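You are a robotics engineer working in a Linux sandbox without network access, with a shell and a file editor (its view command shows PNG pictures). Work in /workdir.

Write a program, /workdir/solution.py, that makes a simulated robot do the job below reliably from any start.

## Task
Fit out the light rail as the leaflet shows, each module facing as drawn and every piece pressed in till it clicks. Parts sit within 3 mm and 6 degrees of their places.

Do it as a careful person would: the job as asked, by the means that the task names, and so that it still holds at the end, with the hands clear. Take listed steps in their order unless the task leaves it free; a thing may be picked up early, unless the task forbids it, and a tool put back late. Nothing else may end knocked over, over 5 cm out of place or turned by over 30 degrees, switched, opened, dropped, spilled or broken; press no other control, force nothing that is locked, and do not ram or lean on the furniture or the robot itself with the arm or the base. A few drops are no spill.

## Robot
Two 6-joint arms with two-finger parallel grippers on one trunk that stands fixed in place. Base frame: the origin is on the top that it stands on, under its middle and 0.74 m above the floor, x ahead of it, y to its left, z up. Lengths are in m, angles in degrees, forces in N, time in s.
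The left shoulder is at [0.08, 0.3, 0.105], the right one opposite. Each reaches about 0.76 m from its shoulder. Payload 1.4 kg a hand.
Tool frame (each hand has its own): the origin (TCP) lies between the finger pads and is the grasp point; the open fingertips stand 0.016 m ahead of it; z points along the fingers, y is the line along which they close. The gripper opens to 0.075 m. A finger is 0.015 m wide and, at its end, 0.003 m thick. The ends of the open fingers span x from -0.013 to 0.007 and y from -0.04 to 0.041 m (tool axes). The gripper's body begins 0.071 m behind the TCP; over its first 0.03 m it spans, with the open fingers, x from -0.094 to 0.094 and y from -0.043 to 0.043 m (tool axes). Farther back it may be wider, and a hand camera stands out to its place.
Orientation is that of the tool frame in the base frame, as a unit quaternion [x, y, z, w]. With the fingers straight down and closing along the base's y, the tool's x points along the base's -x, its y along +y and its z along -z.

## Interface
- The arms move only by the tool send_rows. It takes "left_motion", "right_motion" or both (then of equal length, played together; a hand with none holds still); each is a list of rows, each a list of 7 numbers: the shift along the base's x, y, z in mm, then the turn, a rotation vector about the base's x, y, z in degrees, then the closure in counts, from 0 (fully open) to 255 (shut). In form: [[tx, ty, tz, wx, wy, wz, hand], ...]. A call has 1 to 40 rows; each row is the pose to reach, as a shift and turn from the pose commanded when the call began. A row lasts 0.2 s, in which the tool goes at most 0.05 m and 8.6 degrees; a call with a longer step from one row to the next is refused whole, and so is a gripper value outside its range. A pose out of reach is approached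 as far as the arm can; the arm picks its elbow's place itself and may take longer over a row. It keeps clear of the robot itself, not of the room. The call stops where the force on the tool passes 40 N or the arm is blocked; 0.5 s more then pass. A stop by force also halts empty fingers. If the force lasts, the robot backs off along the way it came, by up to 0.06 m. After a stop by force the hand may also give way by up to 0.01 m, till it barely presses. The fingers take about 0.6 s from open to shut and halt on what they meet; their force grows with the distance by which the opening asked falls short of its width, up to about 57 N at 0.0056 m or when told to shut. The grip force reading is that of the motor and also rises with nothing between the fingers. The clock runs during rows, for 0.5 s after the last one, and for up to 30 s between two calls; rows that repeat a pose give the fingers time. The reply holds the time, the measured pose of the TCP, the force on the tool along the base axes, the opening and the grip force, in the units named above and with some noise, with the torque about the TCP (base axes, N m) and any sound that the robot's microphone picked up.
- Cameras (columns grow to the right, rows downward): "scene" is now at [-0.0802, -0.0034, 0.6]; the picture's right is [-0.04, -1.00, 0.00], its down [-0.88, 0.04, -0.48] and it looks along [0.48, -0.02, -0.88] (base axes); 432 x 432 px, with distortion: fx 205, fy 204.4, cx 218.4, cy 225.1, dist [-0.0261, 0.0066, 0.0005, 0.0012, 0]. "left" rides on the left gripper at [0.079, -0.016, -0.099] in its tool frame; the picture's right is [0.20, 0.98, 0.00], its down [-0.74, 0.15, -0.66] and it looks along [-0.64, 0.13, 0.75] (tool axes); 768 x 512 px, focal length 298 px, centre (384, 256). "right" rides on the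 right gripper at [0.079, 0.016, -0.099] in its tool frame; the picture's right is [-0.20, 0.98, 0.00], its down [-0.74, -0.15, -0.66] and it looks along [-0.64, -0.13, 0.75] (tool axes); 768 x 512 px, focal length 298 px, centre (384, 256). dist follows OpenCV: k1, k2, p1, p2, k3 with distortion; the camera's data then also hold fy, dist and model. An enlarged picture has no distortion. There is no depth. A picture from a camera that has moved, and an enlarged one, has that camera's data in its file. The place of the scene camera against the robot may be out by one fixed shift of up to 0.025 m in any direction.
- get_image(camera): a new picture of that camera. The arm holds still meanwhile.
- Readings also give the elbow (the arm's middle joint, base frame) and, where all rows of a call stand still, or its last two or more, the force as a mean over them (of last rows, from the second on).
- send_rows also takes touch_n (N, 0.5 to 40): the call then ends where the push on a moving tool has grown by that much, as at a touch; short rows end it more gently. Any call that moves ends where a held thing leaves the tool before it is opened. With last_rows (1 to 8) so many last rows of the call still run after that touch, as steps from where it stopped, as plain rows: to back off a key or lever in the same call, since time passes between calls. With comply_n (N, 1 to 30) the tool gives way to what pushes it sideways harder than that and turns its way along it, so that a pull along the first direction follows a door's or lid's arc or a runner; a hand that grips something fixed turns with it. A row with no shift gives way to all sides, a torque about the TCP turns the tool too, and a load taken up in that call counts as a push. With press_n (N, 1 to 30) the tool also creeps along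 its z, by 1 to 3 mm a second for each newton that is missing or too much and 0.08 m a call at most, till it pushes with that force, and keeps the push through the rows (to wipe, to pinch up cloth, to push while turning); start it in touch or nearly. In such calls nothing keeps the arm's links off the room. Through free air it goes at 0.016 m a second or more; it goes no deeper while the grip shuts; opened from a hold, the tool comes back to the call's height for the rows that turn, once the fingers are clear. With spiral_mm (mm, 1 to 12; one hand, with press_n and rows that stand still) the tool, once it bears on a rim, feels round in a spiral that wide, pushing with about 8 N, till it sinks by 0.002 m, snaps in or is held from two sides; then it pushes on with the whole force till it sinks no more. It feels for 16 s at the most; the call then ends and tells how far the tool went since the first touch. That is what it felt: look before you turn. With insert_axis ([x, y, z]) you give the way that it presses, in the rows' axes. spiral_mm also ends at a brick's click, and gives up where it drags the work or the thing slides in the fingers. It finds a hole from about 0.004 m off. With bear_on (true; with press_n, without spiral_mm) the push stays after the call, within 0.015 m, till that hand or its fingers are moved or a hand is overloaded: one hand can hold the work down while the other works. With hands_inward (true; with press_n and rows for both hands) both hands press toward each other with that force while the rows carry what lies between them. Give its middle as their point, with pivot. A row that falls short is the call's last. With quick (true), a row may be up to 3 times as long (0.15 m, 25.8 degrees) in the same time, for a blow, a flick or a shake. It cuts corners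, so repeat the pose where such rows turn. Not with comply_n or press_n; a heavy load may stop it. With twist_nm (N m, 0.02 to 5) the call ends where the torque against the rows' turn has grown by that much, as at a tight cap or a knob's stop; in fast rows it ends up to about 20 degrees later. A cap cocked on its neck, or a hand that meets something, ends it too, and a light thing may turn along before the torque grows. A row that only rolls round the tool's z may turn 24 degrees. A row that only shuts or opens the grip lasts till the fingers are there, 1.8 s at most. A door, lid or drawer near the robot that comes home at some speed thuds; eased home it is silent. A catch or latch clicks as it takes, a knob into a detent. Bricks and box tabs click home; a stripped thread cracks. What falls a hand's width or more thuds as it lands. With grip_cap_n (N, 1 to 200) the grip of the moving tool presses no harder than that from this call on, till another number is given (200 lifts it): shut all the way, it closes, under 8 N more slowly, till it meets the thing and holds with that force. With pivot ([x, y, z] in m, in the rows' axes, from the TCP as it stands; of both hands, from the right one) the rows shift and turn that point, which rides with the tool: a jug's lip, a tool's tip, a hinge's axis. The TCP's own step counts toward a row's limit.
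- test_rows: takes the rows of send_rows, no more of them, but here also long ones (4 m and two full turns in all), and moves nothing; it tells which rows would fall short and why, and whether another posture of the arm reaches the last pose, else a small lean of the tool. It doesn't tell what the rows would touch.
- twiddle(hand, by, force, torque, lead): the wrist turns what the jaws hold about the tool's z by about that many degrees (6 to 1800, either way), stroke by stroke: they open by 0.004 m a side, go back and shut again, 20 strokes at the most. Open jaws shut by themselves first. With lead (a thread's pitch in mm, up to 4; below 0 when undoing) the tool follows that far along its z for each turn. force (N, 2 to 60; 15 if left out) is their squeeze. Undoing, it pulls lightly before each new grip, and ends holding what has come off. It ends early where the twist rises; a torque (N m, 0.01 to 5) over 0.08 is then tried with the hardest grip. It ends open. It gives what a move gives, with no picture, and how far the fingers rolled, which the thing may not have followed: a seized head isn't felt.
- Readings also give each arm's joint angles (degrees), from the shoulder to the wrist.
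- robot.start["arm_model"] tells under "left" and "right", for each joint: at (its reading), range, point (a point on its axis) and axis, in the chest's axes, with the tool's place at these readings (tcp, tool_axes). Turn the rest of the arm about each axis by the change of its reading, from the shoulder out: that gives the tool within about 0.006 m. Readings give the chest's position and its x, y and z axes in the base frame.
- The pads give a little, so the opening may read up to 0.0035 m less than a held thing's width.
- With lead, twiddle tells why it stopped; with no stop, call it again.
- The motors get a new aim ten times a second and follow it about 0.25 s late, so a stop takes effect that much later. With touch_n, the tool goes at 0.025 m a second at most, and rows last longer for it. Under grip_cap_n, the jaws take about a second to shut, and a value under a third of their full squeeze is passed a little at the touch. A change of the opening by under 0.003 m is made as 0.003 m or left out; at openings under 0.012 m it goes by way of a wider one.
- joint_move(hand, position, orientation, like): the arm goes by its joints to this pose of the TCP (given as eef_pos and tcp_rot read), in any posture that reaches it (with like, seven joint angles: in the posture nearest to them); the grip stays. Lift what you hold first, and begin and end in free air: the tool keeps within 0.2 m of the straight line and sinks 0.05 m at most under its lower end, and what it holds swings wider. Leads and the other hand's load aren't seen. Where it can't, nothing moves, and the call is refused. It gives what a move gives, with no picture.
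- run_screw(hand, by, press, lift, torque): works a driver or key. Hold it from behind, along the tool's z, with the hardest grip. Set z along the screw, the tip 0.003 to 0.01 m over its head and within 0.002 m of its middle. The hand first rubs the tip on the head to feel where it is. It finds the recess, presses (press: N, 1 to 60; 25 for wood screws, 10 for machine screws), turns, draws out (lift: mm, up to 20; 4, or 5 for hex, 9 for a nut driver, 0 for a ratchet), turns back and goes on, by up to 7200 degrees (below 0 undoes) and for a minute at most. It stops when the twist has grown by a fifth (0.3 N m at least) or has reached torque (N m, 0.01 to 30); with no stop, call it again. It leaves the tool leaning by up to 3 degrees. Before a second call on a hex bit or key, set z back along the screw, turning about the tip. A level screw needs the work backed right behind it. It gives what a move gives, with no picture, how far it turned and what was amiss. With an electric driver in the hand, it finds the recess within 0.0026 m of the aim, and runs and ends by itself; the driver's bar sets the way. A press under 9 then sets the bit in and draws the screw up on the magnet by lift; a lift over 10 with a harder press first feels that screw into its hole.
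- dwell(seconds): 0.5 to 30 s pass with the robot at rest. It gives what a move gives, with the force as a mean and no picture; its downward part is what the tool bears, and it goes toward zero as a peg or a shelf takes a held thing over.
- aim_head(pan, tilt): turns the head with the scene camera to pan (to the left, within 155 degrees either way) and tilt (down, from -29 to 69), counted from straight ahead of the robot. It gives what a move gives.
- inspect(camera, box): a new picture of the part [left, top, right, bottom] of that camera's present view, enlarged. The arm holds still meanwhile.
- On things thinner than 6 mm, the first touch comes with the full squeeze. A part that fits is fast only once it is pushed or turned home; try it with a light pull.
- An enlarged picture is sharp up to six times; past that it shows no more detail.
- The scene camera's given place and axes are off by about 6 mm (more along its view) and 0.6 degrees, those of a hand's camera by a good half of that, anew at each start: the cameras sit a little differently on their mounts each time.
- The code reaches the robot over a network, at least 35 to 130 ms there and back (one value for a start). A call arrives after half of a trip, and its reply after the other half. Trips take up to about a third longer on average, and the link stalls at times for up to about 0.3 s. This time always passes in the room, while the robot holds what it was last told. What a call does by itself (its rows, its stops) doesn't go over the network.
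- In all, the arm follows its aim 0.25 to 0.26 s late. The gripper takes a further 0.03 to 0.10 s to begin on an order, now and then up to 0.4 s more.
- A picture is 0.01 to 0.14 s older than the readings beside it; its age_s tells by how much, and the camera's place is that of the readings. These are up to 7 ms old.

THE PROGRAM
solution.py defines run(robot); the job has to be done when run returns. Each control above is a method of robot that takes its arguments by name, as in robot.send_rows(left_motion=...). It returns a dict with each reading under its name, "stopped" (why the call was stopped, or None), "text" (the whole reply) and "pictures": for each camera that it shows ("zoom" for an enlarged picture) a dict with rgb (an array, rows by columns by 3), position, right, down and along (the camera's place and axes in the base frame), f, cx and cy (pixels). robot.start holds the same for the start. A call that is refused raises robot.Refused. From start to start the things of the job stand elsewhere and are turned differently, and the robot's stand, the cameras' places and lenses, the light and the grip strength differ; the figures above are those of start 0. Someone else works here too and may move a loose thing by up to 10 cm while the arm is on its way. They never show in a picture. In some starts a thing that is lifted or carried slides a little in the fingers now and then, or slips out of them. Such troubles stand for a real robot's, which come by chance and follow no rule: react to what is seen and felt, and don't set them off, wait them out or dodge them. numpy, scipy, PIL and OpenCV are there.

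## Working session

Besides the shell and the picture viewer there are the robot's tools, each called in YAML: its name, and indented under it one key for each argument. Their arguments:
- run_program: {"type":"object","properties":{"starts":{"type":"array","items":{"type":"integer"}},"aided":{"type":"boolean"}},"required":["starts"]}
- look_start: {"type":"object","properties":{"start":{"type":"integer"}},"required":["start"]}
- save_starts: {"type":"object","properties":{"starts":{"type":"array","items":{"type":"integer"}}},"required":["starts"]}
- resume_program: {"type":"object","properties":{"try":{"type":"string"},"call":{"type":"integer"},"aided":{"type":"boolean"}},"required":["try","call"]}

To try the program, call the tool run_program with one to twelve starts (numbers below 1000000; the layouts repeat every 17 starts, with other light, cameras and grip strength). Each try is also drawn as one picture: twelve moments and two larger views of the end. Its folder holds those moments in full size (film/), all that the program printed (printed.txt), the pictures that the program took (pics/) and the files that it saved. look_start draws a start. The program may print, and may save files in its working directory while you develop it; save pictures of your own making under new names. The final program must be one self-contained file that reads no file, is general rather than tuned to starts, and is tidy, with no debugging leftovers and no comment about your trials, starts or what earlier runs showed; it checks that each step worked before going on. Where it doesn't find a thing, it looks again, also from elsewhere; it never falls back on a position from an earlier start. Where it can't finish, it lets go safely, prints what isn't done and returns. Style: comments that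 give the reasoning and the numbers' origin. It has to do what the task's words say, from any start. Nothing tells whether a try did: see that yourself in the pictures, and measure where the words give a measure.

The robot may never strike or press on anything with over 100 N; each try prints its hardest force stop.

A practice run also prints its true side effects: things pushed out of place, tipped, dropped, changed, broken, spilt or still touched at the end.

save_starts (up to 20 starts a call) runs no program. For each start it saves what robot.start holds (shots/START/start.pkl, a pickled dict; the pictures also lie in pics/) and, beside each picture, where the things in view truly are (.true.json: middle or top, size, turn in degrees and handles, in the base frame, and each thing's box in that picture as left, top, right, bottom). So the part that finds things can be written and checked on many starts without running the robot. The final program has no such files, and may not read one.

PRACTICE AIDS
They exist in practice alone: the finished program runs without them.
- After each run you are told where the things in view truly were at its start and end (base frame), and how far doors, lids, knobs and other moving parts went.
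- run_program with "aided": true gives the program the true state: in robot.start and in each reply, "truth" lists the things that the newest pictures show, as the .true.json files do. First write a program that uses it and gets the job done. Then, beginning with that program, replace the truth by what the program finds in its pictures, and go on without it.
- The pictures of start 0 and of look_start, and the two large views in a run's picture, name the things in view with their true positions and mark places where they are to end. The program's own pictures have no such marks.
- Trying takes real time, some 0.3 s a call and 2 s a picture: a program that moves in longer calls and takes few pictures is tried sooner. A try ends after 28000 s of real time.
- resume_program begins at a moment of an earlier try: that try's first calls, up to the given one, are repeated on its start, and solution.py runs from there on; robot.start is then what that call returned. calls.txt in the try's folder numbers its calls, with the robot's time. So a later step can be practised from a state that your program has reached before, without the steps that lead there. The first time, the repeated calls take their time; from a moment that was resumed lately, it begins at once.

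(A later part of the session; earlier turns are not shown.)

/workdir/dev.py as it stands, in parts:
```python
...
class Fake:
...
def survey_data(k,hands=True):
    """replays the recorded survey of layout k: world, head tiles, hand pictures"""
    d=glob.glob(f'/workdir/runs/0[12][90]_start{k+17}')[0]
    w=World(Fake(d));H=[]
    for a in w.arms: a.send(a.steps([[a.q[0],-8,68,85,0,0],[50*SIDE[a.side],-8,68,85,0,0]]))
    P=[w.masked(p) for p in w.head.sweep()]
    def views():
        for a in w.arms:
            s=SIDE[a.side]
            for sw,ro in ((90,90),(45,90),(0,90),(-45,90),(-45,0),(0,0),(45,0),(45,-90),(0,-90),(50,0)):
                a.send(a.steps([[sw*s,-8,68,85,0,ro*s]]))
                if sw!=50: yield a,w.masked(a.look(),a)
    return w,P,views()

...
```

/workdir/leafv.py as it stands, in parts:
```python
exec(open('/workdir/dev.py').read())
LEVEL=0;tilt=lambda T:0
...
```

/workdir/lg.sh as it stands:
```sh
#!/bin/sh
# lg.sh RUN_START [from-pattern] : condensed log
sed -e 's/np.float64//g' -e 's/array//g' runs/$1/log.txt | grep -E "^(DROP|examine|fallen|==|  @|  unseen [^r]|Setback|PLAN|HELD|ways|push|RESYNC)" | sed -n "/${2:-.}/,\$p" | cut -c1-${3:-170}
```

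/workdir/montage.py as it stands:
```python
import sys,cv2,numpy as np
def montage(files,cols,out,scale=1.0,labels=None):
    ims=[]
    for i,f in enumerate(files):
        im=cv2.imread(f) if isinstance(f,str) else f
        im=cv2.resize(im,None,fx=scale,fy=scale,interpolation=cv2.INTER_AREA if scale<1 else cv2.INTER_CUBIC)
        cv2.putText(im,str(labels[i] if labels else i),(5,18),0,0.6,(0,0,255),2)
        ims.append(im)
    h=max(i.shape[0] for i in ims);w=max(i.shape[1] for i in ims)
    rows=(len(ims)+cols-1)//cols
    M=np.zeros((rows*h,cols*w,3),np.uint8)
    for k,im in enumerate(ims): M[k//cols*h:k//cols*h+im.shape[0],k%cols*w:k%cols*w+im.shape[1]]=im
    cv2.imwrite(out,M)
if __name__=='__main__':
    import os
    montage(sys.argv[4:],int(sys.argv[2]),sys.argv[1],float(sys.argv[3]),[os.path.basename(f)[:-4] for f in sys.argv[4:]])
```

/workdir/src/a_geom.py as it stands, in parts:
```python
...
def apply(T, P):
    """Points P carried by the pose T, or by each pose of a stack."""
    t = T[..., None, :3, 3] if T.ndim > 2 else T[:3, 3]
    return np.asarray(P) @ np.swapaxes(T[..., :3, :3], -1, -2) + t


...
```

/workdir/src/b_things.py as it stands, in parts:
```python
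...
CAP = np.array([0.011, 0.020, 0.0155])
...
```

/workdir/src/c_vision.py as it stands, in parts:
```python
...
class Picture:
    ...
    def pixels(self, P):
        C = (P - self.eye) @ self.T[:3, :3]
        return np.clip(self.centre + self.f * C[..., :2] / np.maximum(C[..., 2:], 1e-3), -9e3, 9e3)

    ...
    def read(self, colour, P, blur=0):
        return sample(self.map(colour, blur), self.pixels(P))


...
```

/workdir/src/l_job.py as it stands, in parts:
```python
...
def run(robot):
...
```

```bash
cd /workdir && grep -n "def ribbed" -A22 src/c_vision.py; cat > ribrep.py <<'E'
# python ribrep.py RUN stop out.png : the close-ups on which the ribs were judged
exec(open('/workdir/dev.py').read())
LEVEL=0;tilt=lambda T:0
fake=Fake('/workdir/runs/'+sys.argv[1],int(sys.argv[2]));ims=[]
_r=ribbed
def ribbed(p,T,b):
    v=_r(p,T,b)
    pickle.dump((p.rgb.astype(np.uint8),p.f,p.centre,p.T,T,v),open('/tmp/rib_%s_%d.pkl'%(sys.argv[1],fake.k),'wb'))
    im=(255*(p.rgb[...,::-1].clip(0,255)/255.)**0.6).astype(np.uint8).copy()
    for x in (-0.009,0.009):
        for y in (-0.011,0.011): cv2.circle(im,tuple(p.pixels(apply(T,np.array([x,y,CAP[2]]))).round().astype(int).tolist()),3,(0,255,0),-1)
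    cv2.putText(im,'%d %s'%(fake.k,v),(20,60),0,1.5,(0,255,0),3);ims.append(cv2.resize(im,(700,700)));return v
try: run(fake)
except Diverged as e: print(e)
cv2.imwrite(sys.argv[3],np.hstack(ims))
E
export OMP_NUM_THREADS=1; time python ribrep.py 052_start171 470 v/rib171.png 2>&1 | tail -3; grep -h "^ribs" runs/04[3-9]*/log.txt runs/052*/log.txt | awk '{printf "%.1f ", $2/$3}' | tr ' ' '\n' | sort -n | tr '\n' ' '
```

```text
270:def ribbed(picture, T, blockers):
271-    """Whether a cap at T has its ribs on the face that is its top there; None if that doesn't show.
272-    The three ribs are 5 mm apart, and their flanks show as thin lines when seen from the side."""
273-    P = apply(T, np.stack(np.broadcast_arrays(np.arange(-90, 91)[:, None] * 1e-4,
274-                                              np.linspace(-0.011, 0.011, 88), CAP[2]), -1))
275-    x, _, z = unit(apply(inv(T), picture.eye) - CAP * Z)
276-    probes = P[::30, ::29].reshape(-1, 3)
277-    hidden = behind(probes, picture.eye, blockers) | np.isnan(picture.read("drab", probes))
278-    if abs(x) < 0.2 or z < 0.35 or hidden.any():
279-        return None
280-    strips = sample(picture.rgb, picture.pixels(P)).reshape(len(P), 4, -1).mean(-1)
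281-    sharp, soft = (cv2.GaussianBlur(strips, (1, 0), 0, sigmaY=sigma) for sigma in (1.5, 8))
282-    lines = abs(sharp - soft)
283-    peaks = cv2.dilate(lines, np.ones((7, 1))).mean(1)
284-    faintest = np.min([peaks[k:k + 41] for k in (20, 70, 120)], 0).max()
285-    trace(1, "ribs", round(faintest, 2), round(np.median(lines), 2), round(x, 1), round(z, 1), round(norm(T[:3, 3] - picture.eye), 2))
286-    # Grain alone gives lines of up to 2.5 times the median; ribs give over 10 times.
287-    return faintest > 5 * np.median(lines)
Setback: the fingers didn't close on it
Setback: the feed module isn't where it was
call 470 get_image
1.7 1.7 1.8 1.8 1.8 1.9 1.9 1.9 1.9 1.9 1.9 1.9 1.9 1.9 1.9 2.0 2.0 2.0 2.0 2.0 2.0 2.0 2.0 2.0 2.0 2.1 2.1 2.1 2.1 2.1 2.1 2.1 2.2 2.2 2.2 2.2 2.2 2.2 2.2 2.3 2.3 2.3 2.4 2.4 2.4 2.4 2.5 2.5 2.6 4.5 5.6 6.1 6.2 6.2 6.3 6.7 6.8 7.0 7.1 7.3 7.3 7.4 7.5 7.6 7.7 7.8 7.9 7.9 8.0 8.0 8.1 8.2 8.2 8.7 8.7 9.2 9.8 9.8 10.1 10.2 10.3 10.4 10.5 10.5 10.8 11.2 11.3 11.4 11.4 11.4 11.5 11.5 11.6 11.6 11.6 11.7 11.7 11.8 11.9 12.0 12.1 12.2 12.2 13.3 13.4 13.4 13.5 13.7 13.8 14.3 14.4 14.4 14.6 14.7 14.8 15.4 15.6 15.7 15.8 15.8 16.1 16.3 16.7 16.8 16.9 17.1 17.3 17.5 17.8 18.2 18.3 18.4 18.4 18.7 18.8 19.4 19.8 19.9 20.0 20.6 20.7 21.3 22.6 
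real	0m59.285s
user	0m57.598s
sys	0m1.182s
```

View /workdir/v/rib171.png

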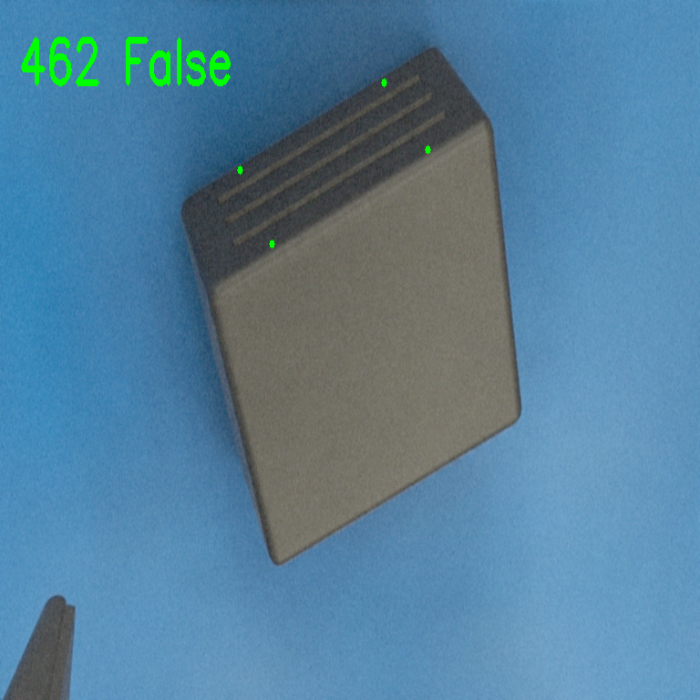

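```bash
cd /workdir && cat src/i_plan.py; ./lg.sh 052_start120 | head -90
```

```text
# ------------------------------------------------------------------ choosing grasps
# The wrist rolls only 118 degrees each way, the hand can tilt only so far before it meets the
# bench, and each arm reaches only part of it. So a part may have to be put down and taken anew:
# to turn it, to stand it up, to fetch it nearer or to pass it to the other arm.

PAD = 0.008           # the middle of the pads, ahead of the TCP
INSET = 0.004         # how far inside a part's edge that middle goes: the tips then clear the rail
SHALLOW = 0.001       # the same for a far part's corner: with the tilt that this allows, 1 cm more reach
SPARE = 0.016         # opening beyond a part's width
SEAT_SPARE = 0.008    # the same for letting go in the rail, beside which others may lie
HOVER = 0.05
# Costs are risks, on a scale where tilting the hand by a radian, or a joint at its limit, counts 1.
STOP_COST = 2         # of putting the part down once more
UNCHECKED_COST = 0.3  # what the things near a spot usually add, till they have been checked


class Grasps:
    """All the ways to take a part: the tool's poses in its frame, and the widths held. If the part
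    is in a hand, that grasp comes last."""

    def __init__(self, part):
        poses, costs, up = [], [], part.spot.T[2, :3]
        for k in range(3 if part.is_cap else 2):          # never across a module's button
            u, v, across = np.eye(3)[[k - 2, k - 1, k]]
            for out in (a * u + b * v for a in (-1, 0, 1) for b in (-1, 0, 1) if a or b):
                # A corner is a poorer hold than the middle of an edge. At the limit of reach it may
                # have to be taken by its very end, or askew, which the closing jaws put right.
                corner = norm(out) > 1
                ways = [(tilt, 0, INSET, 0.4 * corner) for tilt in range(-50, 51, 5)]
                if corner and out @ up > 0.9 and isinstance(part.spot, Spot):
                    ways += [(tilt, *way, 1.2) for tilt in (-7, -5, -3, 3, 5, 7)
                             for way in ((0, SHALLOW), (-8, INSET), (8, INSET))]
                for tilt, skew, inset, cost in ways:
                    z, askew = turn(k, tilt) @ unit(-out), nudge(np.r_[0, 0, 0, np.radians(skew) * up])[:3, :3]
                    poses += [pose(askew @ np.c_[np.cross(y, z), y, z], out * (part.half - inset)) @ shift(z=-PAD)
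                              for y in (across, -across)]
                    costs += [cost + 0.2 * (k != 1)] * 2
        if isinstance(part.spot, Hold):
            poses.append(inv(part.spot.in_tool()))
            costs.append(0.4)
        self.poses, self.costs = np.array(poses), np.array(costs)
        across, pads = abs(self.poses[:, :3, 1]).round(), apply(self.poses, [PAD * Z])[:, 0]
        self.widths = 2 * across @ part.half
        self.openings = np.minimum(self.widths + SPARE, FULL_OPENING)
        # To be pressed straight in, it has to be held across its width, at the middle of its top.
        self.seats = ((across[:, 1] == 1) & (abs(pads[:, 0]) < part.half[0] / 2) & (pads[:, 2] > 0)
                      & (-self.poses[:, 2, 2] > np.cos(np.radians(38))))
        if isinstance(part.spot, Hold) and part.spot.doubtful:       # the bench has to set it straight
            self.seats[-1] = False


def hover(T, straight_up=False):
    """The pose from which a tool pose is approached: half way between above and behind it."""
    way = Z if straight_up else unit(Z - T[..., :3, 2])
    return pose(T[..., :3, :3], T[..., :3, 3] + HOVER * way)


def tightness(spare):
    """The cost of having so little room."""
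    return np.where(spare > 0, 1.5 * ramp(spare, 0.01, 0) ** 2, np.inf)


def bench_costs(T):
    """What speaks against these tool poses anywhere on the bench: tilt, and nearness to its top."""
    hand = placed(T, padded_hand("left", 0.05))
    spare = np.where(abs(T[:, 2, 1]) < 0.6, (hand[..., 2] - hand[..., 3]).min(-1), 0)
    return tightness(spare - 0.002) + np.arccos(np.clip(-T[:, 2, 2], -1, 1)) ** 2


def reach_costs(arm, T, least, straight_up=False):
    """What speaks against them for an arm: joints near their limits, and a nearly straight elbow,
    with which a millimetre of reach is degrees of the joints and their play is hard to foresee."""
    q = inverse(arm.foot, T)
    left = np.minimum(arm.slack(q), arm.slack(inverse(arm.foot, hover(T, straight_up))))
    return np.where(left > least, ramp(left, 22, 0) ** 2 + 3 * ramp(q[..., 2], 55, 21) ** 2, np.inf)


class Move:
    """One carry: an arm takes the part by a grasp and brings it to its seat or to a pose."""

    def __init__(self, planner, column, goal, seats, cost):
        a, g = divmod(column, len(planner.grasps.poses))
        self.part, self.arm = planner.part, planner.world.arms[a]
        self.grasp, self.width = planner.grasps.poses[g], planner.grasps.widths[g]
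        self.opening, self.goal, self.seats, self.cost = planner.grasps.openings[g], goal, seats, cost


class Planner:
    """Costs are tables with a row for each arm and a column for each grasp."""

    def __init__(self, world, part, *ignored):
        self.world, self.part, self.grasps = world, part, Grasps(part)
        self.rooms = [Room(world, arm, part, *ignored) for arm in world.arms]

    def checked(self, T, least, allowed=True, seated=False):
        """The costs of having the tool at the poses T, one for each grasp, with all that is near.
        Every joint has to stay so many degrees from its limits."""
        table = np.tile(np.where(allowed, bench_costs(T), np.inf), (2, 1))
        openings = self.grasps.widths + SEAT_SPARE if seated else self.grasps.openings
        for side, tool in self.part.failures:
            off = gap(tool, T)
            table[list(SIDE).index(side)] += 1.6 * (norm(off[:, :3]) < 0.03) * ramp(norm(off[:, 3:]), 0.5, 0)
        for costs, room in zip(table, self.rooms):
            k = costs < np.inf
            costs[k] += reach_costs(room.arm, T[k], least, seated) + 1.5 * room.blinded(T[k])
            for opening in set(openings):
                k = (costs < np.inf) & (openings == opening)
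                if k.any():
                    low, high = T[k], hover(T[k], seated)
                    q = inverse(room.foot, np.vstack([low, low + (high - low) / 3, high]))
                    costs[k] += tightness(room.clearance(q, opening, bench=False).reshape(3, -1).min(0))
        return table

    def seat_costs(self):
        """A cap goes in either way round."""
        seat = self.world.rail.spot.T @ self.part.seat()
        self.seats = np.array([seat, seat @ pose(turn(2, 180))][:1 + self.part.is_cap])
        return np.array([self.checked(seat @ self.grasps.poses, 5, self.grasps.seats, True)
                         for seat in self.seats])

    def set_down(self, face):
        """For each grasp, the part's pose when it is let go to lie on this face, and the cost of
        its lean. Where the hand would meet the bench, the part stands on an edge and tips over
        by half the angle at most from which it would fall the other way."""
        part, G = self.part, self.grasps.poses
        poses, costs = np.tile(part.resting(face, 0, 0, 0), (len(G), 1, 1)), np.full(len(G), np.inf)
        axis, leans = G[:, :3, 1] @ face.T, np.full(len(G), np.inf)
        tipping = np.degrees(np.arctan2(abs(np.cross(axis, Z) @ face) @ part.half, abs(face[2]) @ part.half))
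        for lean in (24, -24, 16, -16, 8, -8, 0):
            R = Rotation.from_rotvec(lean * axis, degrees=True).as_matrix() @ face
            T = pose(R, np.outer(part.lowest(R), Z))
            cost = bench_costs(T @ G) + (abs(lean) / 16)
            k = (cost < costs) & (abs(axis[:, 2]) < 0.1) & (abs(lean) <= tipping / 2)
            poses[k], costs[k], leans[k] = T[k], cost[k], abs(lean) / 16
        return poses, costs, leans

    def free_spots(self):
        """Points of the bench, 6 cm apart, that are well within reach and have room for the part."""
        points = GRID[::12, ::12].reshape(-1, 3)
        points = points[on_grid(smoothed(self.world.bench, 0.14), points) > 0.95]
        reach = on_grid(REACH.astype(np.float32), points)
        points = points[(reach > 0.17) & (reach < 0.52) & (norm(points) > 0.13)]
        for T, half in self.rooms[0].boxes:
            points = points[box_distance(points + 0.02 * Z, T, half) > 0.055]
        return points

    def take_costs(self):
        """Nothing is left to choose for a part that is in a hand."""
        spot = self.part.spot
        if isinstance(spot, Hold):
            table = np.full((2, len(self.grasps.poses)), np.inf)
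            table[self.world.arms.index(spot.arm), -1] = 0
            return table
        return self.checked(spot.T @ self.grasps.poses, 1) + self.grasps.costs

    def plan(self):
        """The first move of the cheapest way to the part's seat, or None. If its top couldn't be
        seen where it lies, it has to go elsewhere first."""
        if not self.part.way_known:
            return self.aside()
        take, seating = self.take_costs(), self.seat_costs()
        direct = (take + seating).reshape(len(seating), -1)
        if direct.min() > 3.5 and take.min() < np.inf and seating.min() < np.inf:
            move = self.by_way_of_bench(take, seating.min(0))
            if move and move.cost < direct.min():
                return move
        seat, column = np.unravel_index(np.argmin(direct), direct.shape)
        return Move(self, column, self.seats[seat], True, direct.min()) if direct.min() < np.inf else None

    def aside(self):
        """A move to a free spot of the bench, from which the part can be taken well; or None."""
        return self.by_way_of_bench(self.take_costs(), np.zeros((2, len(self.grasps.poses))))

    def stations(self):
        """All the ways to put the part down, and for each the costs of doing so and of taking it up
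        again, by reach alone. Nothing is laid on its top, which would press a module's button."""
        grasps, points, up = self.grasps, self.free_spots(), self.part.spot.T[2, :3]
        faces = [UPRIGHT] + [face for face in (*ON_END, *ON_SIDE) if face[2] @ up > 0.4 or up[2] < -0.4]
        spots = flat(points[:, :1], points[:, 1:2], np.arange(0, 360, 30)).reshape(-1, 1, 4, 4)
        stations, puts, takes = [], [], []
        for face in faces:
            leaning, costs, leans = self.set_down(face)
            stations += [(spot[0], leaning, leans) for spot in spots]
            put = np.full((len(spots), 2, len(costs)), np.inf, np.float32)
            k = np.flatnonzero(costs < np.inf)
            for a, room in enumerate(self.rooms):
                near = np.flatnonzero(norm(spots[:, 0, :3, 3] - room.foot[:3, 3]) < 0.58)
                for some in np.array_split(near, 10):
                    tools = spots[some] @ (leaning @ grasps.poses)[k]
                    put[some[:, None], a, k] = costs[k] + reach_costs(room.arm, tools, 7)
            puts.append(put + STOP_COST + UNCHECKED_COST)
            takes.append(put + np.float32(np.where(leans == 0, grasps.costs + UNCHECKED_COST, np.inf)))
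        return stations, np.vstack(puts), np.vstack(takes)

    def by_way_of_bench(self, take, seating):
        """Value iteration over the stations, for up to four stops. Only the stations on the best way
        are checked against what is near, until that way holds up."""
        (stations, puts, takes), grasps, verified = self.stations(), self.grasps, set()
        columns = np.flatnonzero((takes < np.inf).any(0) | (take < np.inf))
        puts, takes = (table.reshape(len(stations), take.size)[:, columns] for table in (puts, takes))
        take, seating = take.ravel()[columns], seating.ravel()[columns]
        for _ in range(150 if puts.size else 0):
            holding, lying = [seating], []          # the costs still to come, by the number of stops
            for _ in range(4):
                lying.append((takes + holding[-1]).min(1))
                holding.append((puts + lying[-1][:, None]).min(0))
                if min((take + costs).min() for costs in holding[1:]) < 3 * len(holding):
                    break
            stops = 1 + np.argmin([(take + costs).min() for costs in holding[1:]])
            first = g = np.argmin(take + holding[stops])
            cost, way = take[g] + holding[stops][g], []
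            if cost == np.inf:
                return None
            for n in reversed(range(stops)):
                way.append(np.argmin(puts[:, g] + lying[n]))
                g = np.argmin(takes[way[-1]] + holding[n])
            if verified.issuperset(way):
                spot, leaning, _ = stations[way[0]]
                trace(2, "way", stops, len(verified), round(cost, 1))
                return Move(self, columns[first], spot @ leaning[columns[first] % len(leaning)], False, cost)
            for s in set(way) - verified:
                spot, leaning, leans = stations[s]
                put = self.checked(spot @ leaning @ grasps.poses, 7, leans < np.inf) + leans
                puts[s] = put.ravel()[columns] + STOP_COST
                takes[s] = (put + np.where(leans == 0, grasps.costs, np.inf)).ravel()[columns]
                verified.add(s)
        return None
== survey call 63 clock 103 real 86
ways [142  72  72  74] 0.83 0.3
PLAN feed module left False 8.3 tilt 52 44 elbow [ 57. 146.] spare [ 1. 29.]
  unseen feed module 78
  @call 81
Setback: the left arm stopped: stopped in row 6 (left hand): the held thing left the tool; the commanded pose is now the measured one
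examine feed module [0.68 0.45 0.01] [((1.0), 142, ([681.27, 444.06,  12.29]), 1), ((1.0), 142, ([682.03, 445.91,  13.99]), 1)]
fallen True [0.00 0.00 -0.71 | 0.61 -0.33 -0.00]
ways [136  74  74  68] 0.78 0.26
PLAN feed module left False 6.7 tilt 50 50 elbow [ 63. 152.] spare [ 6. 23.]
HELD False 3.5 [250. 130.  13.] 50
  unseen feed module 108
PLAN feed module left True 0.7 tilt 0 0 elbow [118.  91.] spare [21.  6.]
HELD True 0.9 [360.6   57.31  20.  ] 0
== feed module True call 145 clock 229 real 168
ways [113  70  70  17] 0.91 0.19
PLAN green module left False 4.7 tilt 50 50 elbow [ 50. 152.] spare [ 8. 24.]
  unseen green module 157
  unseen green module 159
HELD False 3.8 [250.   130.    16.68] 43
PLAN green module left True 0.7 tilt 0 0 elbow [122.  89.] spare [32.  6.]
HELD True 0.8 [404.62 101.45  20.  ] 0
== green module True call 202 clock 308 real 233
ways [135  74  74  12] 0.96 0.19
PLAN red module left True 1.0 tilt 0 0 elbow [97. 84.] spare [27.  6.]
HELD True 1.1 [448.93 146.37  20.  ] 0
  @call 242
== red module True call 245 clock 358 real 273
ways [118  74  74  28] 0.95 0.17
PLAN white module left True 2.4 tilt -15 -15 elbow [89. 87.] spare [28.  5.]
HELD True 1.4 [492.52 190.69  20.  ] -14
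== white module True call 284 clock 410 real 313
ways [125  72  72  19] 0.92 0.19
PLAN yellow module right False 3.3 tilt 5 5 elbow [ 96. 117.] spare [83. 44.]
HELD False 3.3 [190. -50.  13.] 5
PLAN yellow module left True 1.2 tilt 25 25 elbow [102.  68.] spare [21.  5.]
HELD True 1.1 [536.03 234.6   20.  ] 25
== yellow module True call 346 clock 503 real 377
ways [ 88  28  28 -24] 0.96 0.19
PLAN purple module right False 3.4 tilt 5 5 elbow [132. 118.] spare [59. 86.]
HELD False 3.4 [ 310. -170.   13.] 5
PLAN purple module left True 1.4 tilt 30 30 elbow [65. 59.] spare [77.  5.]
HELD False 4.1 [ -50. -170.   13.] 26
PLAN purple module left True 1.4 tilt 30 30 elbow [79. 59.] spare [11.  5.]
HELD True 0.4 [579.85 279.13  20.  ] 29
== purple module True call 422 clock 624 real 453
PLAN first end cap right False 4.5 tilt 45 -37 elbow [136. 106.] spare [19. 42.]
HELD False 3.2 [130.    70.    16.65] -37
PLAN first end cap left True 0.2 tilt 0 0 elbow [120.  89.] spare [53. 10.]
HELD True 0.2 [330.69  28.31  22.5 ] 0
== first end cap True call 477 clock 716 real 513
PLAN second end cap right False 5.8 tilt 30 -44 elbow [ 66. 106.] spare [17. 37.]
HELD False 4.8 [130.    70.    17.51] -44
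PLAN second end cap left True 1.0 tilt 35 35 elbow [144.  52.] spare [32.  9.]
HELD True 0.7 [608.82 312.25  22.5 ] 35
  @call 520
Setback: it has slid in the fingers
HELD False 5.0 [ -50.  -170.    15.5] 35
  @call 523
Setback: the left arm stopped: stopped in row 16 (left hand): the held thing left the tool; the commanded pose is now the measured one
examine second end cap [-0.11 -0.2   0.01] [((0.76), 41, ([-111.76, -215.95,   15.71]), 0), ((0.81), 44, ([-111.8 , -219.37,   14.02]), 1)]
fallen True [0.00 0.00 -1.48 | -0.13 -0.48 0.00]
PLAN second end cap right False 11.3 tilt -25 49 elbow [115. 150.] spare [78. 54.]
HELD False 10.2 [190.    10.    23.07] 49
  @call 552
Setback: the right arm has no clear way
HELD False 10.2 [190.    70.    23.07] 49
  @call 552
Setback: the right arm has no clear way
HELD False 10.5 [250.    10.    23.07] 49
  @call 552
Setback: the right arm has no clear way
HELD False 10.2 [250.   130.    23.07] 49
  @call 552
Setback: the right arm has no clear way
HELD False 10.2 [250.    70.    23.07] 49
  @call 552
Setback: the right arm has no clear way
HELD False 10.2 [190.   130.    23.07] 49
  @call 552
Setback: the right arm has no clear way
HELD False 10.2 [ 130.   -110.     23.07] 49
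  unseen second end cap 554
PLAN second end cap left False 6.7 tilt 50 -40 elbow [ 94. 110.] spare [50. 53.]
  unseen second end cap 570
HELD False 5.4 [130.  -50.   15.5] -40
PLAN second end cap left True 3.0 tilt 35 35 elbow [128.  52.] spare [5. 9.]
HELD True 2.2 [609.66 312.89  22.5 ] 35
  unseen second end cap 609
  unseen second end cap 611
```

```bash
cd /workdir && awk '/== survey/{f=1} f{print} /== feed/{exit}' runs/052_start171/log.txt | sed -e 's/np.float64//g' -e 's/array//g' | cut -c1-190 | head -60; cat tr.py rr.py; export OMP_NUM_THREADS=1; python leafev.py 052_start120 052_start171 052_start2
```

```text
== survey call 65 clock 110 real 87
ways [126  72  72  66] 0.68 0.28
PLAN feed module left False 8.2 tilt 52 44 elbow [ 56. 146.] spare [ 1. 29.]
sight feed module True 0.74 53 moved [0.64 -0.03 0.75 | -0.21 -0.52 0.59] sig [2.40 1.61 2.03 | 0.49 0.48 0.67]
sight feed module False 0.74 53 moved [0.81 -0.02 0.74 | -0.26 -0.59 1.54] sig [8.82 8.64 2.03 | 0.49 0.48 11.33]
sight feed module False 0.76 55 moved [0.85 -0.11 0.71 | -0.26 -0.59 1.60] sig [15.38 11.98 15.64 | 1.76 1.59 11.44]
take [ 0.14 -1.09  0.83]
grip 0.0585 53.5
sight feed module True 0.73 41 moved [0.21 -0.14 -0.30 | -0.65 1.20 1.13] sig [0.95 1.96 1.93 | 2.19 0.70 0.70]
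sight feed module False 0.73 41 moved [0.16 -0.10 -0.31 | -0.55 1.27 0.89] sig [0.95 4.67 4.66 | 8.75 0.70 0.70]
sight feed module False 0.73 41 moved [0.14 -0.09 -0.28 | -0.64 1.32 0.70] sig [0.95 10.09 10.08 | 28.37 0.70 0.70]
HELD False 3.8 [250.   130.    15.44] 44
put -1.8897314953941688 [1.57 -1.29 -1.89 | 0.00 0.00 0.00]
PLAN feed module left True 0.7 tilt 0 0 elbow [118.  90.] spare [25.  6.]
sight second end cap False 0.02 1 moved [0.43 -3.26 2.73 | -0.02 0.08 0.27] sig [1.13 3.49 4.30 | 1.18 0.53 0.58]
sight second end cap False 0.53 27 moved [-1.78 -46.77 5.93 | 0.50 0.42 0.26] sig [1.13 9.17 9.51 | 11.37 0.53 0.58]
sight feed module False 0.03 4 moved [-0.77 -0.61 0.29 | 0.03 -0.01 -0.03] sig [1.46 1.36 1.11 | 0.61 0.57 0.54]
sight feed module False 0.17 24 moved [-1.35 10.31 0.66 | -0.32 -0.48 -1.77] sig [8.61 8.59 1.11 | 0.61 0.57 11.33]
sight feed module False 0.23 29 moved [2.33 12.66 7.61 | 2.03 -2.82 -1.08] sig [11.88 11.17 6.24 | 1.60 1.81 11.44]
  unseen feed module 96
take [-6.51  0.75 -1.7 ]
sight feed module False 0.21 29 moved [-1.34 3.88 -3.22 | 0.12 -0.25 -0.07] sig [1.68 1.59 1.21 | 0.63 0.59 0.58]
sight feed module False 0.22 28 moved [1.41 6.16 4.03 | 0.26 -1.35 0.45] sig [8.65 8.63 1.21 | 0.63 0.59 11.33]
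sight feed module False 0.21 26 moved [1.86 7.96 10.00 | -0.87 -0.44 -0.16] sig [11.92 11.23 6.28 | 1.61 1.81 11.44]
  unseen feed module 98
take [ 0.5  -0.34 -0.25]
grip 0.0252 50.9
  @call 100
Setback: the fingers didn't close on it
PLAN feed module right True 1.0 tilt 15 15 elbow [66. 66.] spare [42.  5.]
sight feed module False 0.29 41 moved [4.13 -2.05 3.33 | 0.65 2.92 0.25] sig [5.12 5.89 4.38 | 0.79 0.77 1.83]
sight feed module False 0.3 42 moved [1.16 -12.28 8.67 | -2.26 1.41 -1.08] sig [9.91 10.33 4.38 | 0.79 0.77 11.46]
sight feed module False 0.24 34 moved [1.96 -12.53 7.07 | -2.13 2.36 -0.80] sig [13.43 14.39 11.31 | 1.62 1.93 11.57]
  unseen feed module 108
  @call 108
Setback: the feed module isn't where it was
examine feed module [0.27 0.13 0.01] [((1.0), 74, ([256.44, 130.01,  20.04]), 90), ((1.0), 74, ([255.92, 131.22,  21.07]), 90)]
fallen True [0.00 -0.04 0.00 | -0.26 -0.00 -1.32]
sight feed module False 1.0 74 moved [-2.34 0.01 -1.25 | -0.16 -0.35 1.17] sig [1.50 1.50 1.50 | 2.00 2.00 2.00]
PLAN feed module left False 2.4 tilt 5 5 elbow [120. 119.] spare [68. 42.]
take [0.17 0.24 0.53]
grip 0.0571 52.6
HELD False 2.2 [250. 130.  20.] 4
put -0.5540407680265508 [-0.20 0.43 -0.55 | 0.00 0.00 0.00]
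sight feed module False 0.51 72 moved [0.35 -0.31 -4.04 | 0.47 -0.63 0.13] sig [5.24 5.15 6.39 | 0.77 1.33 0.95]
sight feed module False 0.49 70 moved [0.41 -0.39 -3.90 | 0.64 -0.35 0.18] sig [9.97 5.15 10.62 | 0.77 11.39 0.95]
sight feed module False 0.51 72 moved [0.30 -0.26 -4.15 | 1.05 -0.64 -0.09] sig [13.49 12.65 15.03 | 1.40 11.49 2.23]
  unseen feed module 140
ways [62 -6 -6 62] -0.78 0.23
sight feed module True 0.74 105 moved [0.70 0.18 -1.59 | 1.30 -0.95 -0.14] sig [2.61 2.92 2.52 | 0.74 0.86 0.70]
sight feed module False 0.74 105 moved [0.69 0.18 -1.60 | 1.35 -1.00 -0.09] sig [8.88 2.92 8.85 | 0.74 11.35 0.70]
sight feed module False 0.74 105 moved [0.68 0.15 -1.63 | 1.50 -0.96 -0.09] sig [11.74 9.36 12.08 | 2.00 11.45 1.51]
ways [30 58 58 82] 0.78 0.19
PLAN feed module left False 5.5 tilt 40 -34 elbow [151. 131.] spare [8. 5.]
take [-0.1   0.3   0.05]
grip 0.0571 53.1
HELD False 4.9 [250.  130.   17.6] -34
sight feed module False 1.0 122 moved [0.10 3.14 -0.48 | 0.24 0.36 -0.20] sig [0.72 0.77 0.84 | 0.78 0.59 0.46]
put 0.7610951586136185 [1.40 -0.04 0.76 | 0.00 0.00 0.00]
PLAN feed module left True 1.1 tilt 15 15 elbow [130.  89.] spare [47.  5.]
# python tr.py RUN name from to : true poses of things over calls
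import pickle,numpy as np,sys
f=open('/workdir/runs/%s/replay.pkl'%sys.argv[1],'rb');n=-1;last=None
while True:
    try: name,a,r=pickle.load(f)
    except EOFError: break
    n+='refused' not in r
    if int(sys.argv[3])<=n<=int(sys.argv[4]):
        side=next((k[:-7] for k in a if k.endswith('_motion')),None)
        T=[(t['centre'],t['yaw'],t.get('tilt')) for t in r.get('truth',[]) if t['name'].startswith(sys.argv[2])]
        if side or T!=last: print(n,name[:4],(r.get('stopped') or '')[:50],side and (r[side+'_ft_force'],r[side+'_gripper_width']),T if T!=last else '','SNAP' if 'snap' in r.get('text','') else '')
        last=T
import pickle,sys,numpy as np
f=open('/workdir/runs/%s/replay.pkl'%sys.argv[1],'rb');n=-1;want=set(map(int,sys.argv[2:]))
while True:
    try: name,a,r=pickle.load(f)
    except EOFError: break
    n+='refused' not in r
    if n in want:
        print(n,name,{k:(len(v),np.round(v[-1],1).tolist()) if isinstance(v,list) and isinstance(v[0],list) else v for k,v in a.items()})
        print('   ',r.get('stopped'),'|',[l for l in r.get('text','').split('\n') if not any(k in l for k in('torque','chest','head pan','truth','gripper_w','grasp_f','tcp_rot','clock'))][:12])
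052_start120 L1 [0.3  0.51] guess   -18  -10    0 | head     3    6   -2 | end    17   -4   -2
052_start171 L1 [0.3  0.51] guess   -11   -5    1 | head     6   13   -1 | end    16   -2   -2
052_start205 L1 [0.3  0.51] guess   -11    7   -0 | head    -6   22    0 | head     6    6   -0 | head     6    6   -0 | head     6    6   -0 | head     6    6   -0 | end     6    6   -0
052_start221 L0 [0.27 0.54] guess     5   -1   -2 | head   -14    7   -0 | end   -11   12   -0
052_start222 L1 [0.3  0.51] guess     7   -9   -0 | head     7   -9   -0 | end     8   -1    0
052_start228 L7 [-0.14 -0.29] guess    -7   14   -1 | head   -10   21   -0 | head   -11   19   -0 | head   -11   19   -0 | head   -11   19   -0 | end   -11   19   -0
052_start235 L14 [0.55 0.38] guess     9   21    1 | head     9   24    0 | head     3    4    0 | head     3    5    0 | head     3    5    0 | end     3    5    0
052_start239 L1 [0.3  0.51] guess    13  -13   -1 | head    16    2   -0 | head    12   -2   -1 | head    12   -2   -1 | head    12   -2   -1 | head    12   -2   -1 | end    11   -2   -1
```

```bash
cd /workdir && python tr.py 052_start171 feed 80 110; python tr.py 052_start171 end 80 110 | grep -v "send" ; ls runs/052_start171/*.jpg | head -8; cat tplan.py; python tr.py 052_start120 feed 70 84
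```

```text
80 send  ([3.9, 0.5, -0.4], 0.0585) [([0.679, 0.444, 0.047], 133.0, 1)] 
82 send  ([1.0, -1.1, 0.2], 0.0577) [([0.231, 0.133, 0.06], 94.0, 8)] 
84 send  ([-0.3, -0.2, 0.5], 0.0577) [([0.249, 0.136, 0.017], 93.0, 7)] 
85 send  ([0.1, 1.5, 2.8], 0.0577) [([0.253, 0.132, 0.015], 94.0, 6)] 
86 send  ([-0.8, 1.4, 0.4], 0.0577)  
87 send  ([0.3, 1.0, -0.3], 0.0745) [([0.251, 0.132, 0.013], 96.0, 0)] 
88 send  ([0.4, 0.6, -0.5], 0.0745)  
90 send  ([1.1, -0.1, -1.1], 0.0557)  
91 send  ([-1.2, 1.4, -0.9], 0.0557)  
93 send  ([0.9, 0.5, 1.2], 0.0557)  
95 send  ([-0.4, 0.0, 1.2], 0.0557) [([0.239, 0.132, 0.023], 94.0, 59)] 
96 get_  None [([0.239, 0.132, 0.023], 95.0, 59)] 
97 send  ([0.0, 0.9, 1.6], 0.0557) [([0.244, 0.132, 0.023], 96.0, 62)] 
99 send  ([-0.4, 0.5, 0.7], 0.0252) [([0.253, 0.133, 0.02], 96.0, 90)] 
100 send  ([-0.1, 0.4, 0.6], 0.056) [([0.253, 0.133, 0.02], 97.0, 90)] 
101 send  ([-0.2, -0.1, -0.1], 0.056)  
102 send  ([1.5, -1.2, -1.7], 0.056)  
103 send  ([0.1, 0.0, -1.9], 0.056)  
104 send  ([-0.3, -0.1, -2.6], 0.056)  
105 send  ([0.5, -1.6, -2.7], 0.056)  
106 send  ([-0.7, -0.9, 0.0], 0.056)  
107 send  ([-3.1, -5.3, -2.1], 0.056)  
109 send  ([0.8, -0.5, 0.3], 0.056)  
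110 send  ([-0.1, 1.3, 0.1], 0.056)  
runs/052_start171/fail_1029_first.jpg
runs/052_start171/fail_1031_first.jpg
runs/052_start171/fail_1034_first.jpg
runs/052_start171/fail_1045_first.jpg
runs/052_start171/fail_1081_first.jpg
runs/052_start171/fail_1083_first.jpg
runs/052_start171/fail_1085_first.jpg
runs/052_start171/fail_1087_first.jpg
exec(open('/workdir/dev.py').read())
LEVEL=int(os.environ.get('L',1))
for k in map(int,sys.argv[1:] or range(17)):
    w=true_world(k);t0=time.time();res=[];Q={a.side:a.parked for a in w.arms}
    for part in w.parts:
        s=part.name[:3]+':'
        for n in range(6):
            pl=Planner(w,part);m=pl.plan()
            if m is None:
                s+='NONE(take %.1f seat %.1f)'%(pl.checked(part.spot.T@pl.grasps.poses,1.5).min(),pl.seat_costs().min());break
            side=m.arm.side;a=inverse(side,hover(part.spot.T@m.grasp));b=inverse(side,hover(m.goal@m.grasp,m.seats))
            room=Room(w,m.arm,part)
            if room.route(Q[side],a,m.opening) is None or room.route(a,b,m.opening-.016,balls(apply(inv(m.grasp),(part.half-.005)*CORNERS),.006)) is None: s+='NOROUTE'
            Q[side]=b
            tl=lambda T:np.degrees(np.arccos(-T[2,2].clip(-1,1)))*-np.sign(T[2,0])
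            s+='%s%.0f/%.0f(%.1f)'%(side[0],tl(part.spot.T@m.grasp),tl(m.goal@m.grasp),m.cost)
            if m.seats: part.in_rail=part.seat();part.spot=None;break
            face=max((UPRIGHT,*ON_END,*ON_SIDE,OVERTURNED),key=lambda f:f[2]@m.goal[2,:3])
            Rz=m.goal[:3,:3]@face.T
            part.spot=Spot(w.estimate,part.resting(face,*m.goal[:2,3],np.degrees(np.arctan2(Rz[1,0]-Rz[0,1],Rz[0,0]+Rz[1,1]))))
        res.append(s)
    print(k,*res,'t%.0f'%(time.time()-t0),flush=True)
70 send  ([-3.8, 0.5, -2.0], 0.0749) [([0.698, 0.454, 0.013], 132.0, 0)] 
71 send  ([-5.5, -1.2, 0.8], 0.0749)  
73 send  ([-4.4, -1.0, -1.1], 0.0749)  
75 send  ([-1.7, -0.8, 0.2], 0.0749)  
77 send  ([-1.4, 0.1, 0.2], 0.0749)  
79 send  ([-0.8, -1.2, 1.3], 0.0585) [([0.699, 0.453, 0.013], 132.0, 0)] 
80 send stopped in row 6 (left hand): the held thing left  ([-0.5, -0.6, 0.6], 0.0) [([0.679, 0.446, 0.013], 126.0, 0)] 
82 send  ([1.1, -0.3, -0.3], 0.0)  
83 send  ([-1.6, 0.2, -1.3], 0.0)  
84 send  ([-0.6, 0.5, -2.3], 0.0)  
```

```bash
cd /workdir && cat rp.py; cat exp_common.py; grep -n "def glide" -B2 -A75 src/e_arm.py
```

```text
# replay: python rp.py RUNDIR CKPT|- out call1,call2.. [crop x0 y0 x1 y1] ; draws all known things on those pictures
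exec(open('/workdir/dev.py').read())
src=open('/workdir/exp.py').read();exec(src)
LEVEL=int(os.environ.get('L',0))
d,ck,out,calls=sys.argv[1:5];calls=list(map(int,calls.split(',')));crop=list(map(int,sys.argv[5:9]))
OUT=sys.stdout;T0=time.time();checkpoint(None,'')
fake=Fake(d,max(calls)+1);ims={}
old=World.sight
def s(self,picture,thing,**o):
    r=old(self,picture,thing,**o)
    if fake.k in calls:
        im=bgr(picture);k=3 if crop else 1
        im=cv2.resize(im,None,fx=k,fy=k,interpolation=cv2.INTER_CUBIC)
        for t in (*self.parts,self.rail,self.leaflet):
            if t.spot:
                e=visible_edges(t,t.spot.T,picture,self.boxes(t,*self.rail.fitted() if t is self.rail else ()))
                if len(e['at']):
                    for u in picture.pixels(apply(t.spot.T,e['at'])): cv2.circle(im,tuple(((u+.5)*k-.5).round().astype(int).tolist()),1,(0,255,0) if t is self.rail else (255,0,255),-1)
        if crop: im=im[crop[1]*k:crop[3]*k,crop[0]*k:crop[2]*k]
        ims[fake.k]=im
    return r
World.sight=s
try:
    if ck!='-':
        w=pickle.load(open(f'{d}/ck_{ck}.pkl' if '/' not in ck else ck,'rb'));w.link.robot=Recorder(fake);w.link.robot.n=int(ck.split("_")[-1].split(".")[0]);fake.k=(int(ck)-int(os.environ.get('O',0))) if '/' not in ck else 0
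        go_on(w)
    else: run(fake)
except Diverged as e: print('diverged',e)
fs=[]
for i,im in ims.items(): cv2.imwrite(f'/tmp/{i}.png',im);fs.append(f'/tmp/{i}.png')
if fs: os.system('python /workdir/montage.py /workdir/v/%s.png %d %s '%(out,min(len(fs),int(os.environ.get('C',2))),os.environ.get('S',0.8))+' '.join(fs))
import pickle, time, atexit
np.set_printoptions(precision=2,suppress=True,linewidth=200)
def fmt(x): return '[%s | %s]'%(' '.join('%.2f'%v for v in x[:3]*1000),' '.join('%.2f'%v for v in np.degrees(x[3:])))
LEVEL=1;CALLS=[0]
def trace(level,*a):
    if level>LEVEL: return
    print(*[fmt(x) if isinstance(x,np.ndarray) and x.shape==(6,) and abs(x).max()<0.8 else x for x in a])
class Recorder:
    """dev only: records all replies for offline replay"""
    def __init__(s,robot):
        s.robot=robot;s.start=robot.start;s.Refused=robot.Refused;s.n=0
        s.f=None if type(robot).__name__=='Fake' else open('replay.pkl','wb');s.put('start',{},robot.start)
    def put(s,name,args,reply):
        if not s.f: return
        r=dict(reply)
        if isinstance(r.get('pictures'),dict):
            r['pictures']={k:{**v,'rgb':cv2.imencode('.png',v['rgb'],[cv2.IMWRITE_PNG_COMPRESSION,1])[1]} for k,v in r['pictures'].items()}
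        pickle.dump((name,args,r),s.f);s.f.flush()
    def __getattr__(s,name):
        def f(**a):
            try: r=getattr(s.robot,name)(**a)
            except s.Refused as e:
                s.put(name,a,{'refused':str(e)});raise
            s.n+=1;CALLS[0]=s.n;s.put(name,a,r);return r
        return f
198-            self.aim = self.aim @ nudge(miss)
199-
200:    def glide(self, T, mm=10, learn=True):
201-        """Goes straight to a tool pose, after taking up the joints' play."""
202-        move = gap(self.tool, T)
203-        n = 2 + int(max(norm(move[:3]) * 1000 / mm, np.degrees(norm(move[3:])) / 4))
204-        path = self.solve(self.tool @ nudge(np.linspace(0 * move, move, n)))
205-        self.send([*path, path[-1]] + lead(path[-1] - path[0]))
206-        if learn:
207-            self.learn(path[-1])
208-
209-    def withdraw(self, T):
210-        self.glide(T, mm=14, learn=False)
211-
212-    def descent(self, T):
213-        """The ways that the joints turn as the tool goes down from this pose. The shoulder, whose
214-        play is a centimetre of height when the arm is stretched, always counts as sinking."""
215-        q, lower = self.solve(np.array([T, shift(z=-0.01) @ T]))
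216-        return np.where((lower - q > -0.01) | (np.arange(6) == 1), 1.0, -1.0)
217-
218-    def poise(self, T):
219-        """Comes to a tool pose close by with each joint's play taken up as for going down from it."""
220-        q, way = self.solve(T), self.descent(T)
221-        back, ahead = q + lead(-way) - 0.25 * way, q + lead(way)
222-        self.send([back, back, q, ahead, ahead])
223-        self.learn(q)
224-
225-    def sink(self, T):
226-        """Goes on from there, down to a tool pose. Only the three pitch joints turn for that. The
227-        others' commands go back to the middle of their play, or they would creep on sideways."""
228-        pitching = np.array([0, 1, 1, 1, 0, 0])
229-        start = self.sent - lead(self.descent(self.tool)) * (1 - pitching)
230-        self.send(np.linspace(start, start + (self.solve(T) - self.q) * pitching, 8))
231-
232-    def push(self, point, force):
233-        """Pushes straight down with a point, given in the tool's frame, by so much more than now.
234-        Each joint is given its own share; under a lower pose the soft wrist would walk sideways."""
235-        heights = apply(forward(self.foot, [self.q, *(self.q + 0.01 * np.eye(6))]), [point])[:, 0, 2]
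236-        torques = force * (heights[0] - heights[1:]) / np.radians(0.01)
237-        # Under load the links give, by about 0.01 degrees a newton, which the readings don't show.
238-        self.estimate.loosen(self.joint_errors, 0.02 * force)
239-        self.send(self.sent + np.outer([0.25, 0.5, 0.75, 1], np.degrees(torques / STIFFNESS)))
240-
241-    def relax(self):
242-        """Brings the command back to where the arm is, so that it presses on nothing."""
243-        self.send(np.linspace(self.sent, self.q, 3 + int(abs(self.q - self.sent).max() / 2))[1:])
244-
245-    def grip(self, width):
246-        """Sets the opening; zero is the full squeeze."""
247-        if width != self.asked:
248-            self.asked = width
249-            self.send([self.sent] * 2)
```

```bash
cd /workdir && export OMP_NUM_THREADS=1; L=2 C=2 S=1 python rp.py runs/052_start171 65 f171 89,92,94,96 2>&1 | tail -32 | cut -c1-200
```

```text
learn [-1.17 -0.42 -1.94 | 0.10 -0.09 0.03] [np.float64(-0.06), np.float64(-0.37), np.float64(0.26), np.float64(-0.0), np.float64(-0.03), np.float64(-0.03)]
sight feed module True 0.95 70 moved [1.43 -1.24 -0.32 | 0.03 -0.29 0.24] sig [2.39 1.63 2.00 | 0.50 0.53 0.74]
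learn [-0.90 -0.55 -1.33 | 0.16 -0.06 0.02] [np.float64(-0.04), np.float64(-0.26), np.float64(0.19), np.float64(-0.03), np.float64(-0.11), np.float64(-0.03)]
sight feed module True 0.74 53 moved [0.64 -0.03 0.75 | -0.21 -0.52 0.59] sig [2.40 1.61 2.03 | 0.49 0.48 0.67]
sight feed module False 0.74 53 moved [0.81 -0.02 0.74 | -0.26 -0.59 1.54] sig [8.82 8.64 2.03 | 0.49 0.48 11.33]
sight feed module False 0.76 55 moved [0.85 -0.11 0.71 | -0.26 -0.59 1.60] sig [15.38 11.98 15.64 | 1.76 1.59 11.44]
take [ 0.14 -1.09  0.83]
grip 0.0585 53.5
sight feed module True 0.73 41 moved [0.21 -0.14 -0.30 | -0.65 1.20 1.13] sig [0.95 1.96 1.93 | 2.19 0.70 0.70]
sight feed module False 0.73 41 moved [0.16 -0.10 -0.31 | -0.55 1.27 0.89] sig [0.95 4.67 4.66 | 8.75 0.70 0.70]
sight feed module False 0.73 41 moved [0.14 -0.09 -0.28 | -0.64 1.32 0.70] sig [0.95 10.09 10.08 | 28.37 0.70 0.70]
hold [0.01 0.10 -0.25 | -0.52 0.73 0.17]
way 1 1 3.8
HELD False 3.8 [250.   130.    15.44] 44
sight feed module True 0.95 37 moved [0.21 -2.11 -0.02 | 0.41 -0.81 0.62] sig [0.76 1.13 0.77 | 0.78 0.50 0.67]
learn [4.76 3.60 3.22 | -0.53 0.55 0.65] [np.float64(0.29), np.float64(0.42), np.float64(0.84), np.float64(-0.52), np.float64(-0.24), np.float64(-0.41)]
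put -1.8897314953941688 [1.57 -1.29 -1.89 | 0.00 0.00 0.00]
sight feed module True 0.99 140 moved [0.43 0.16 -1.66 | 0.95 0.01 5.25] sig [9.21 8.60 4.73 | 0.98 1.00 5.73]
PLAN feed module left True 0.7 tilt 0 0 elbow [118.  90.] spare [25.  6.]
sight feed module True 1.0 142 moved [3.30 1.10 -0.26 | 0.96 -0.78 0.86] sig [3.39 3.39 2.41 | 0.72 0.91 1.69]
sight second end cap False 0.02 1 moved [0.43 -3.26 2.73 | -0.02 0.08 0.27] sig [1.13 3.49 4.30 | 1.18 0.53 0.58]
sight second end cap False 0.53 27 moved [-1.78 -46.77 5.93 | 0.50 0.42 0.26] sig [1.13 9.17 9.51 | 11.37 0.53 0.58]
sight second end cap True 0.94 48 moved [-2.20 -47.66 6.09 | 0.25 0.21 0.52] sig [7.58 11.99 13.62 | 11.49 1.79 1.59]
learn [-0.78 0.17 0.54 | 0.09 -0.01 -0.06] [np.float64(-0.01), np.float64(0.23), np.float64(-0.14), np.float64(-0.05), np.float64(-0.08), np.float64(0.07)]
sight feed module True 1.0 129 moved [2.24 11.86 4.11 | 1.65 -0.88 -0.86] sig [5.43 5.08 2.50 | 0.86 1.14 1.51]
learn [1.46 -6.38 1.70 | 1.76 0.53 -0.62] [np.float64(-0.14), np.float64(0.49), np.float64(-0.04), np.float64(1.01), np.float64(-1.1), np.float64(0.73)]
sight feed module False 0.03 4 moved [-0.77 -0.61 0.29 | 0.03 -0.01 -0.03] sig [1.46 1.36 1.11 | 0.61 0.57 0.54]
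sight feed module False 0.17 24 moved [-1.35 10.31 0.66 | -0.32 -0.48 -1.77] sig [8.61 8.59 1.11 | 0.61 0.57 11.33]
sight feed module False 0.23 29 moved [2.33 12.66 7.61 | 2.03 -2.82 -1.08] sig [11.88 11.17 6.24 | 1.60 1.81 11.44]
  unseen feed module 96
take [-6.51  0.75 -1.7 ]
diverged call 97 send_rows
```

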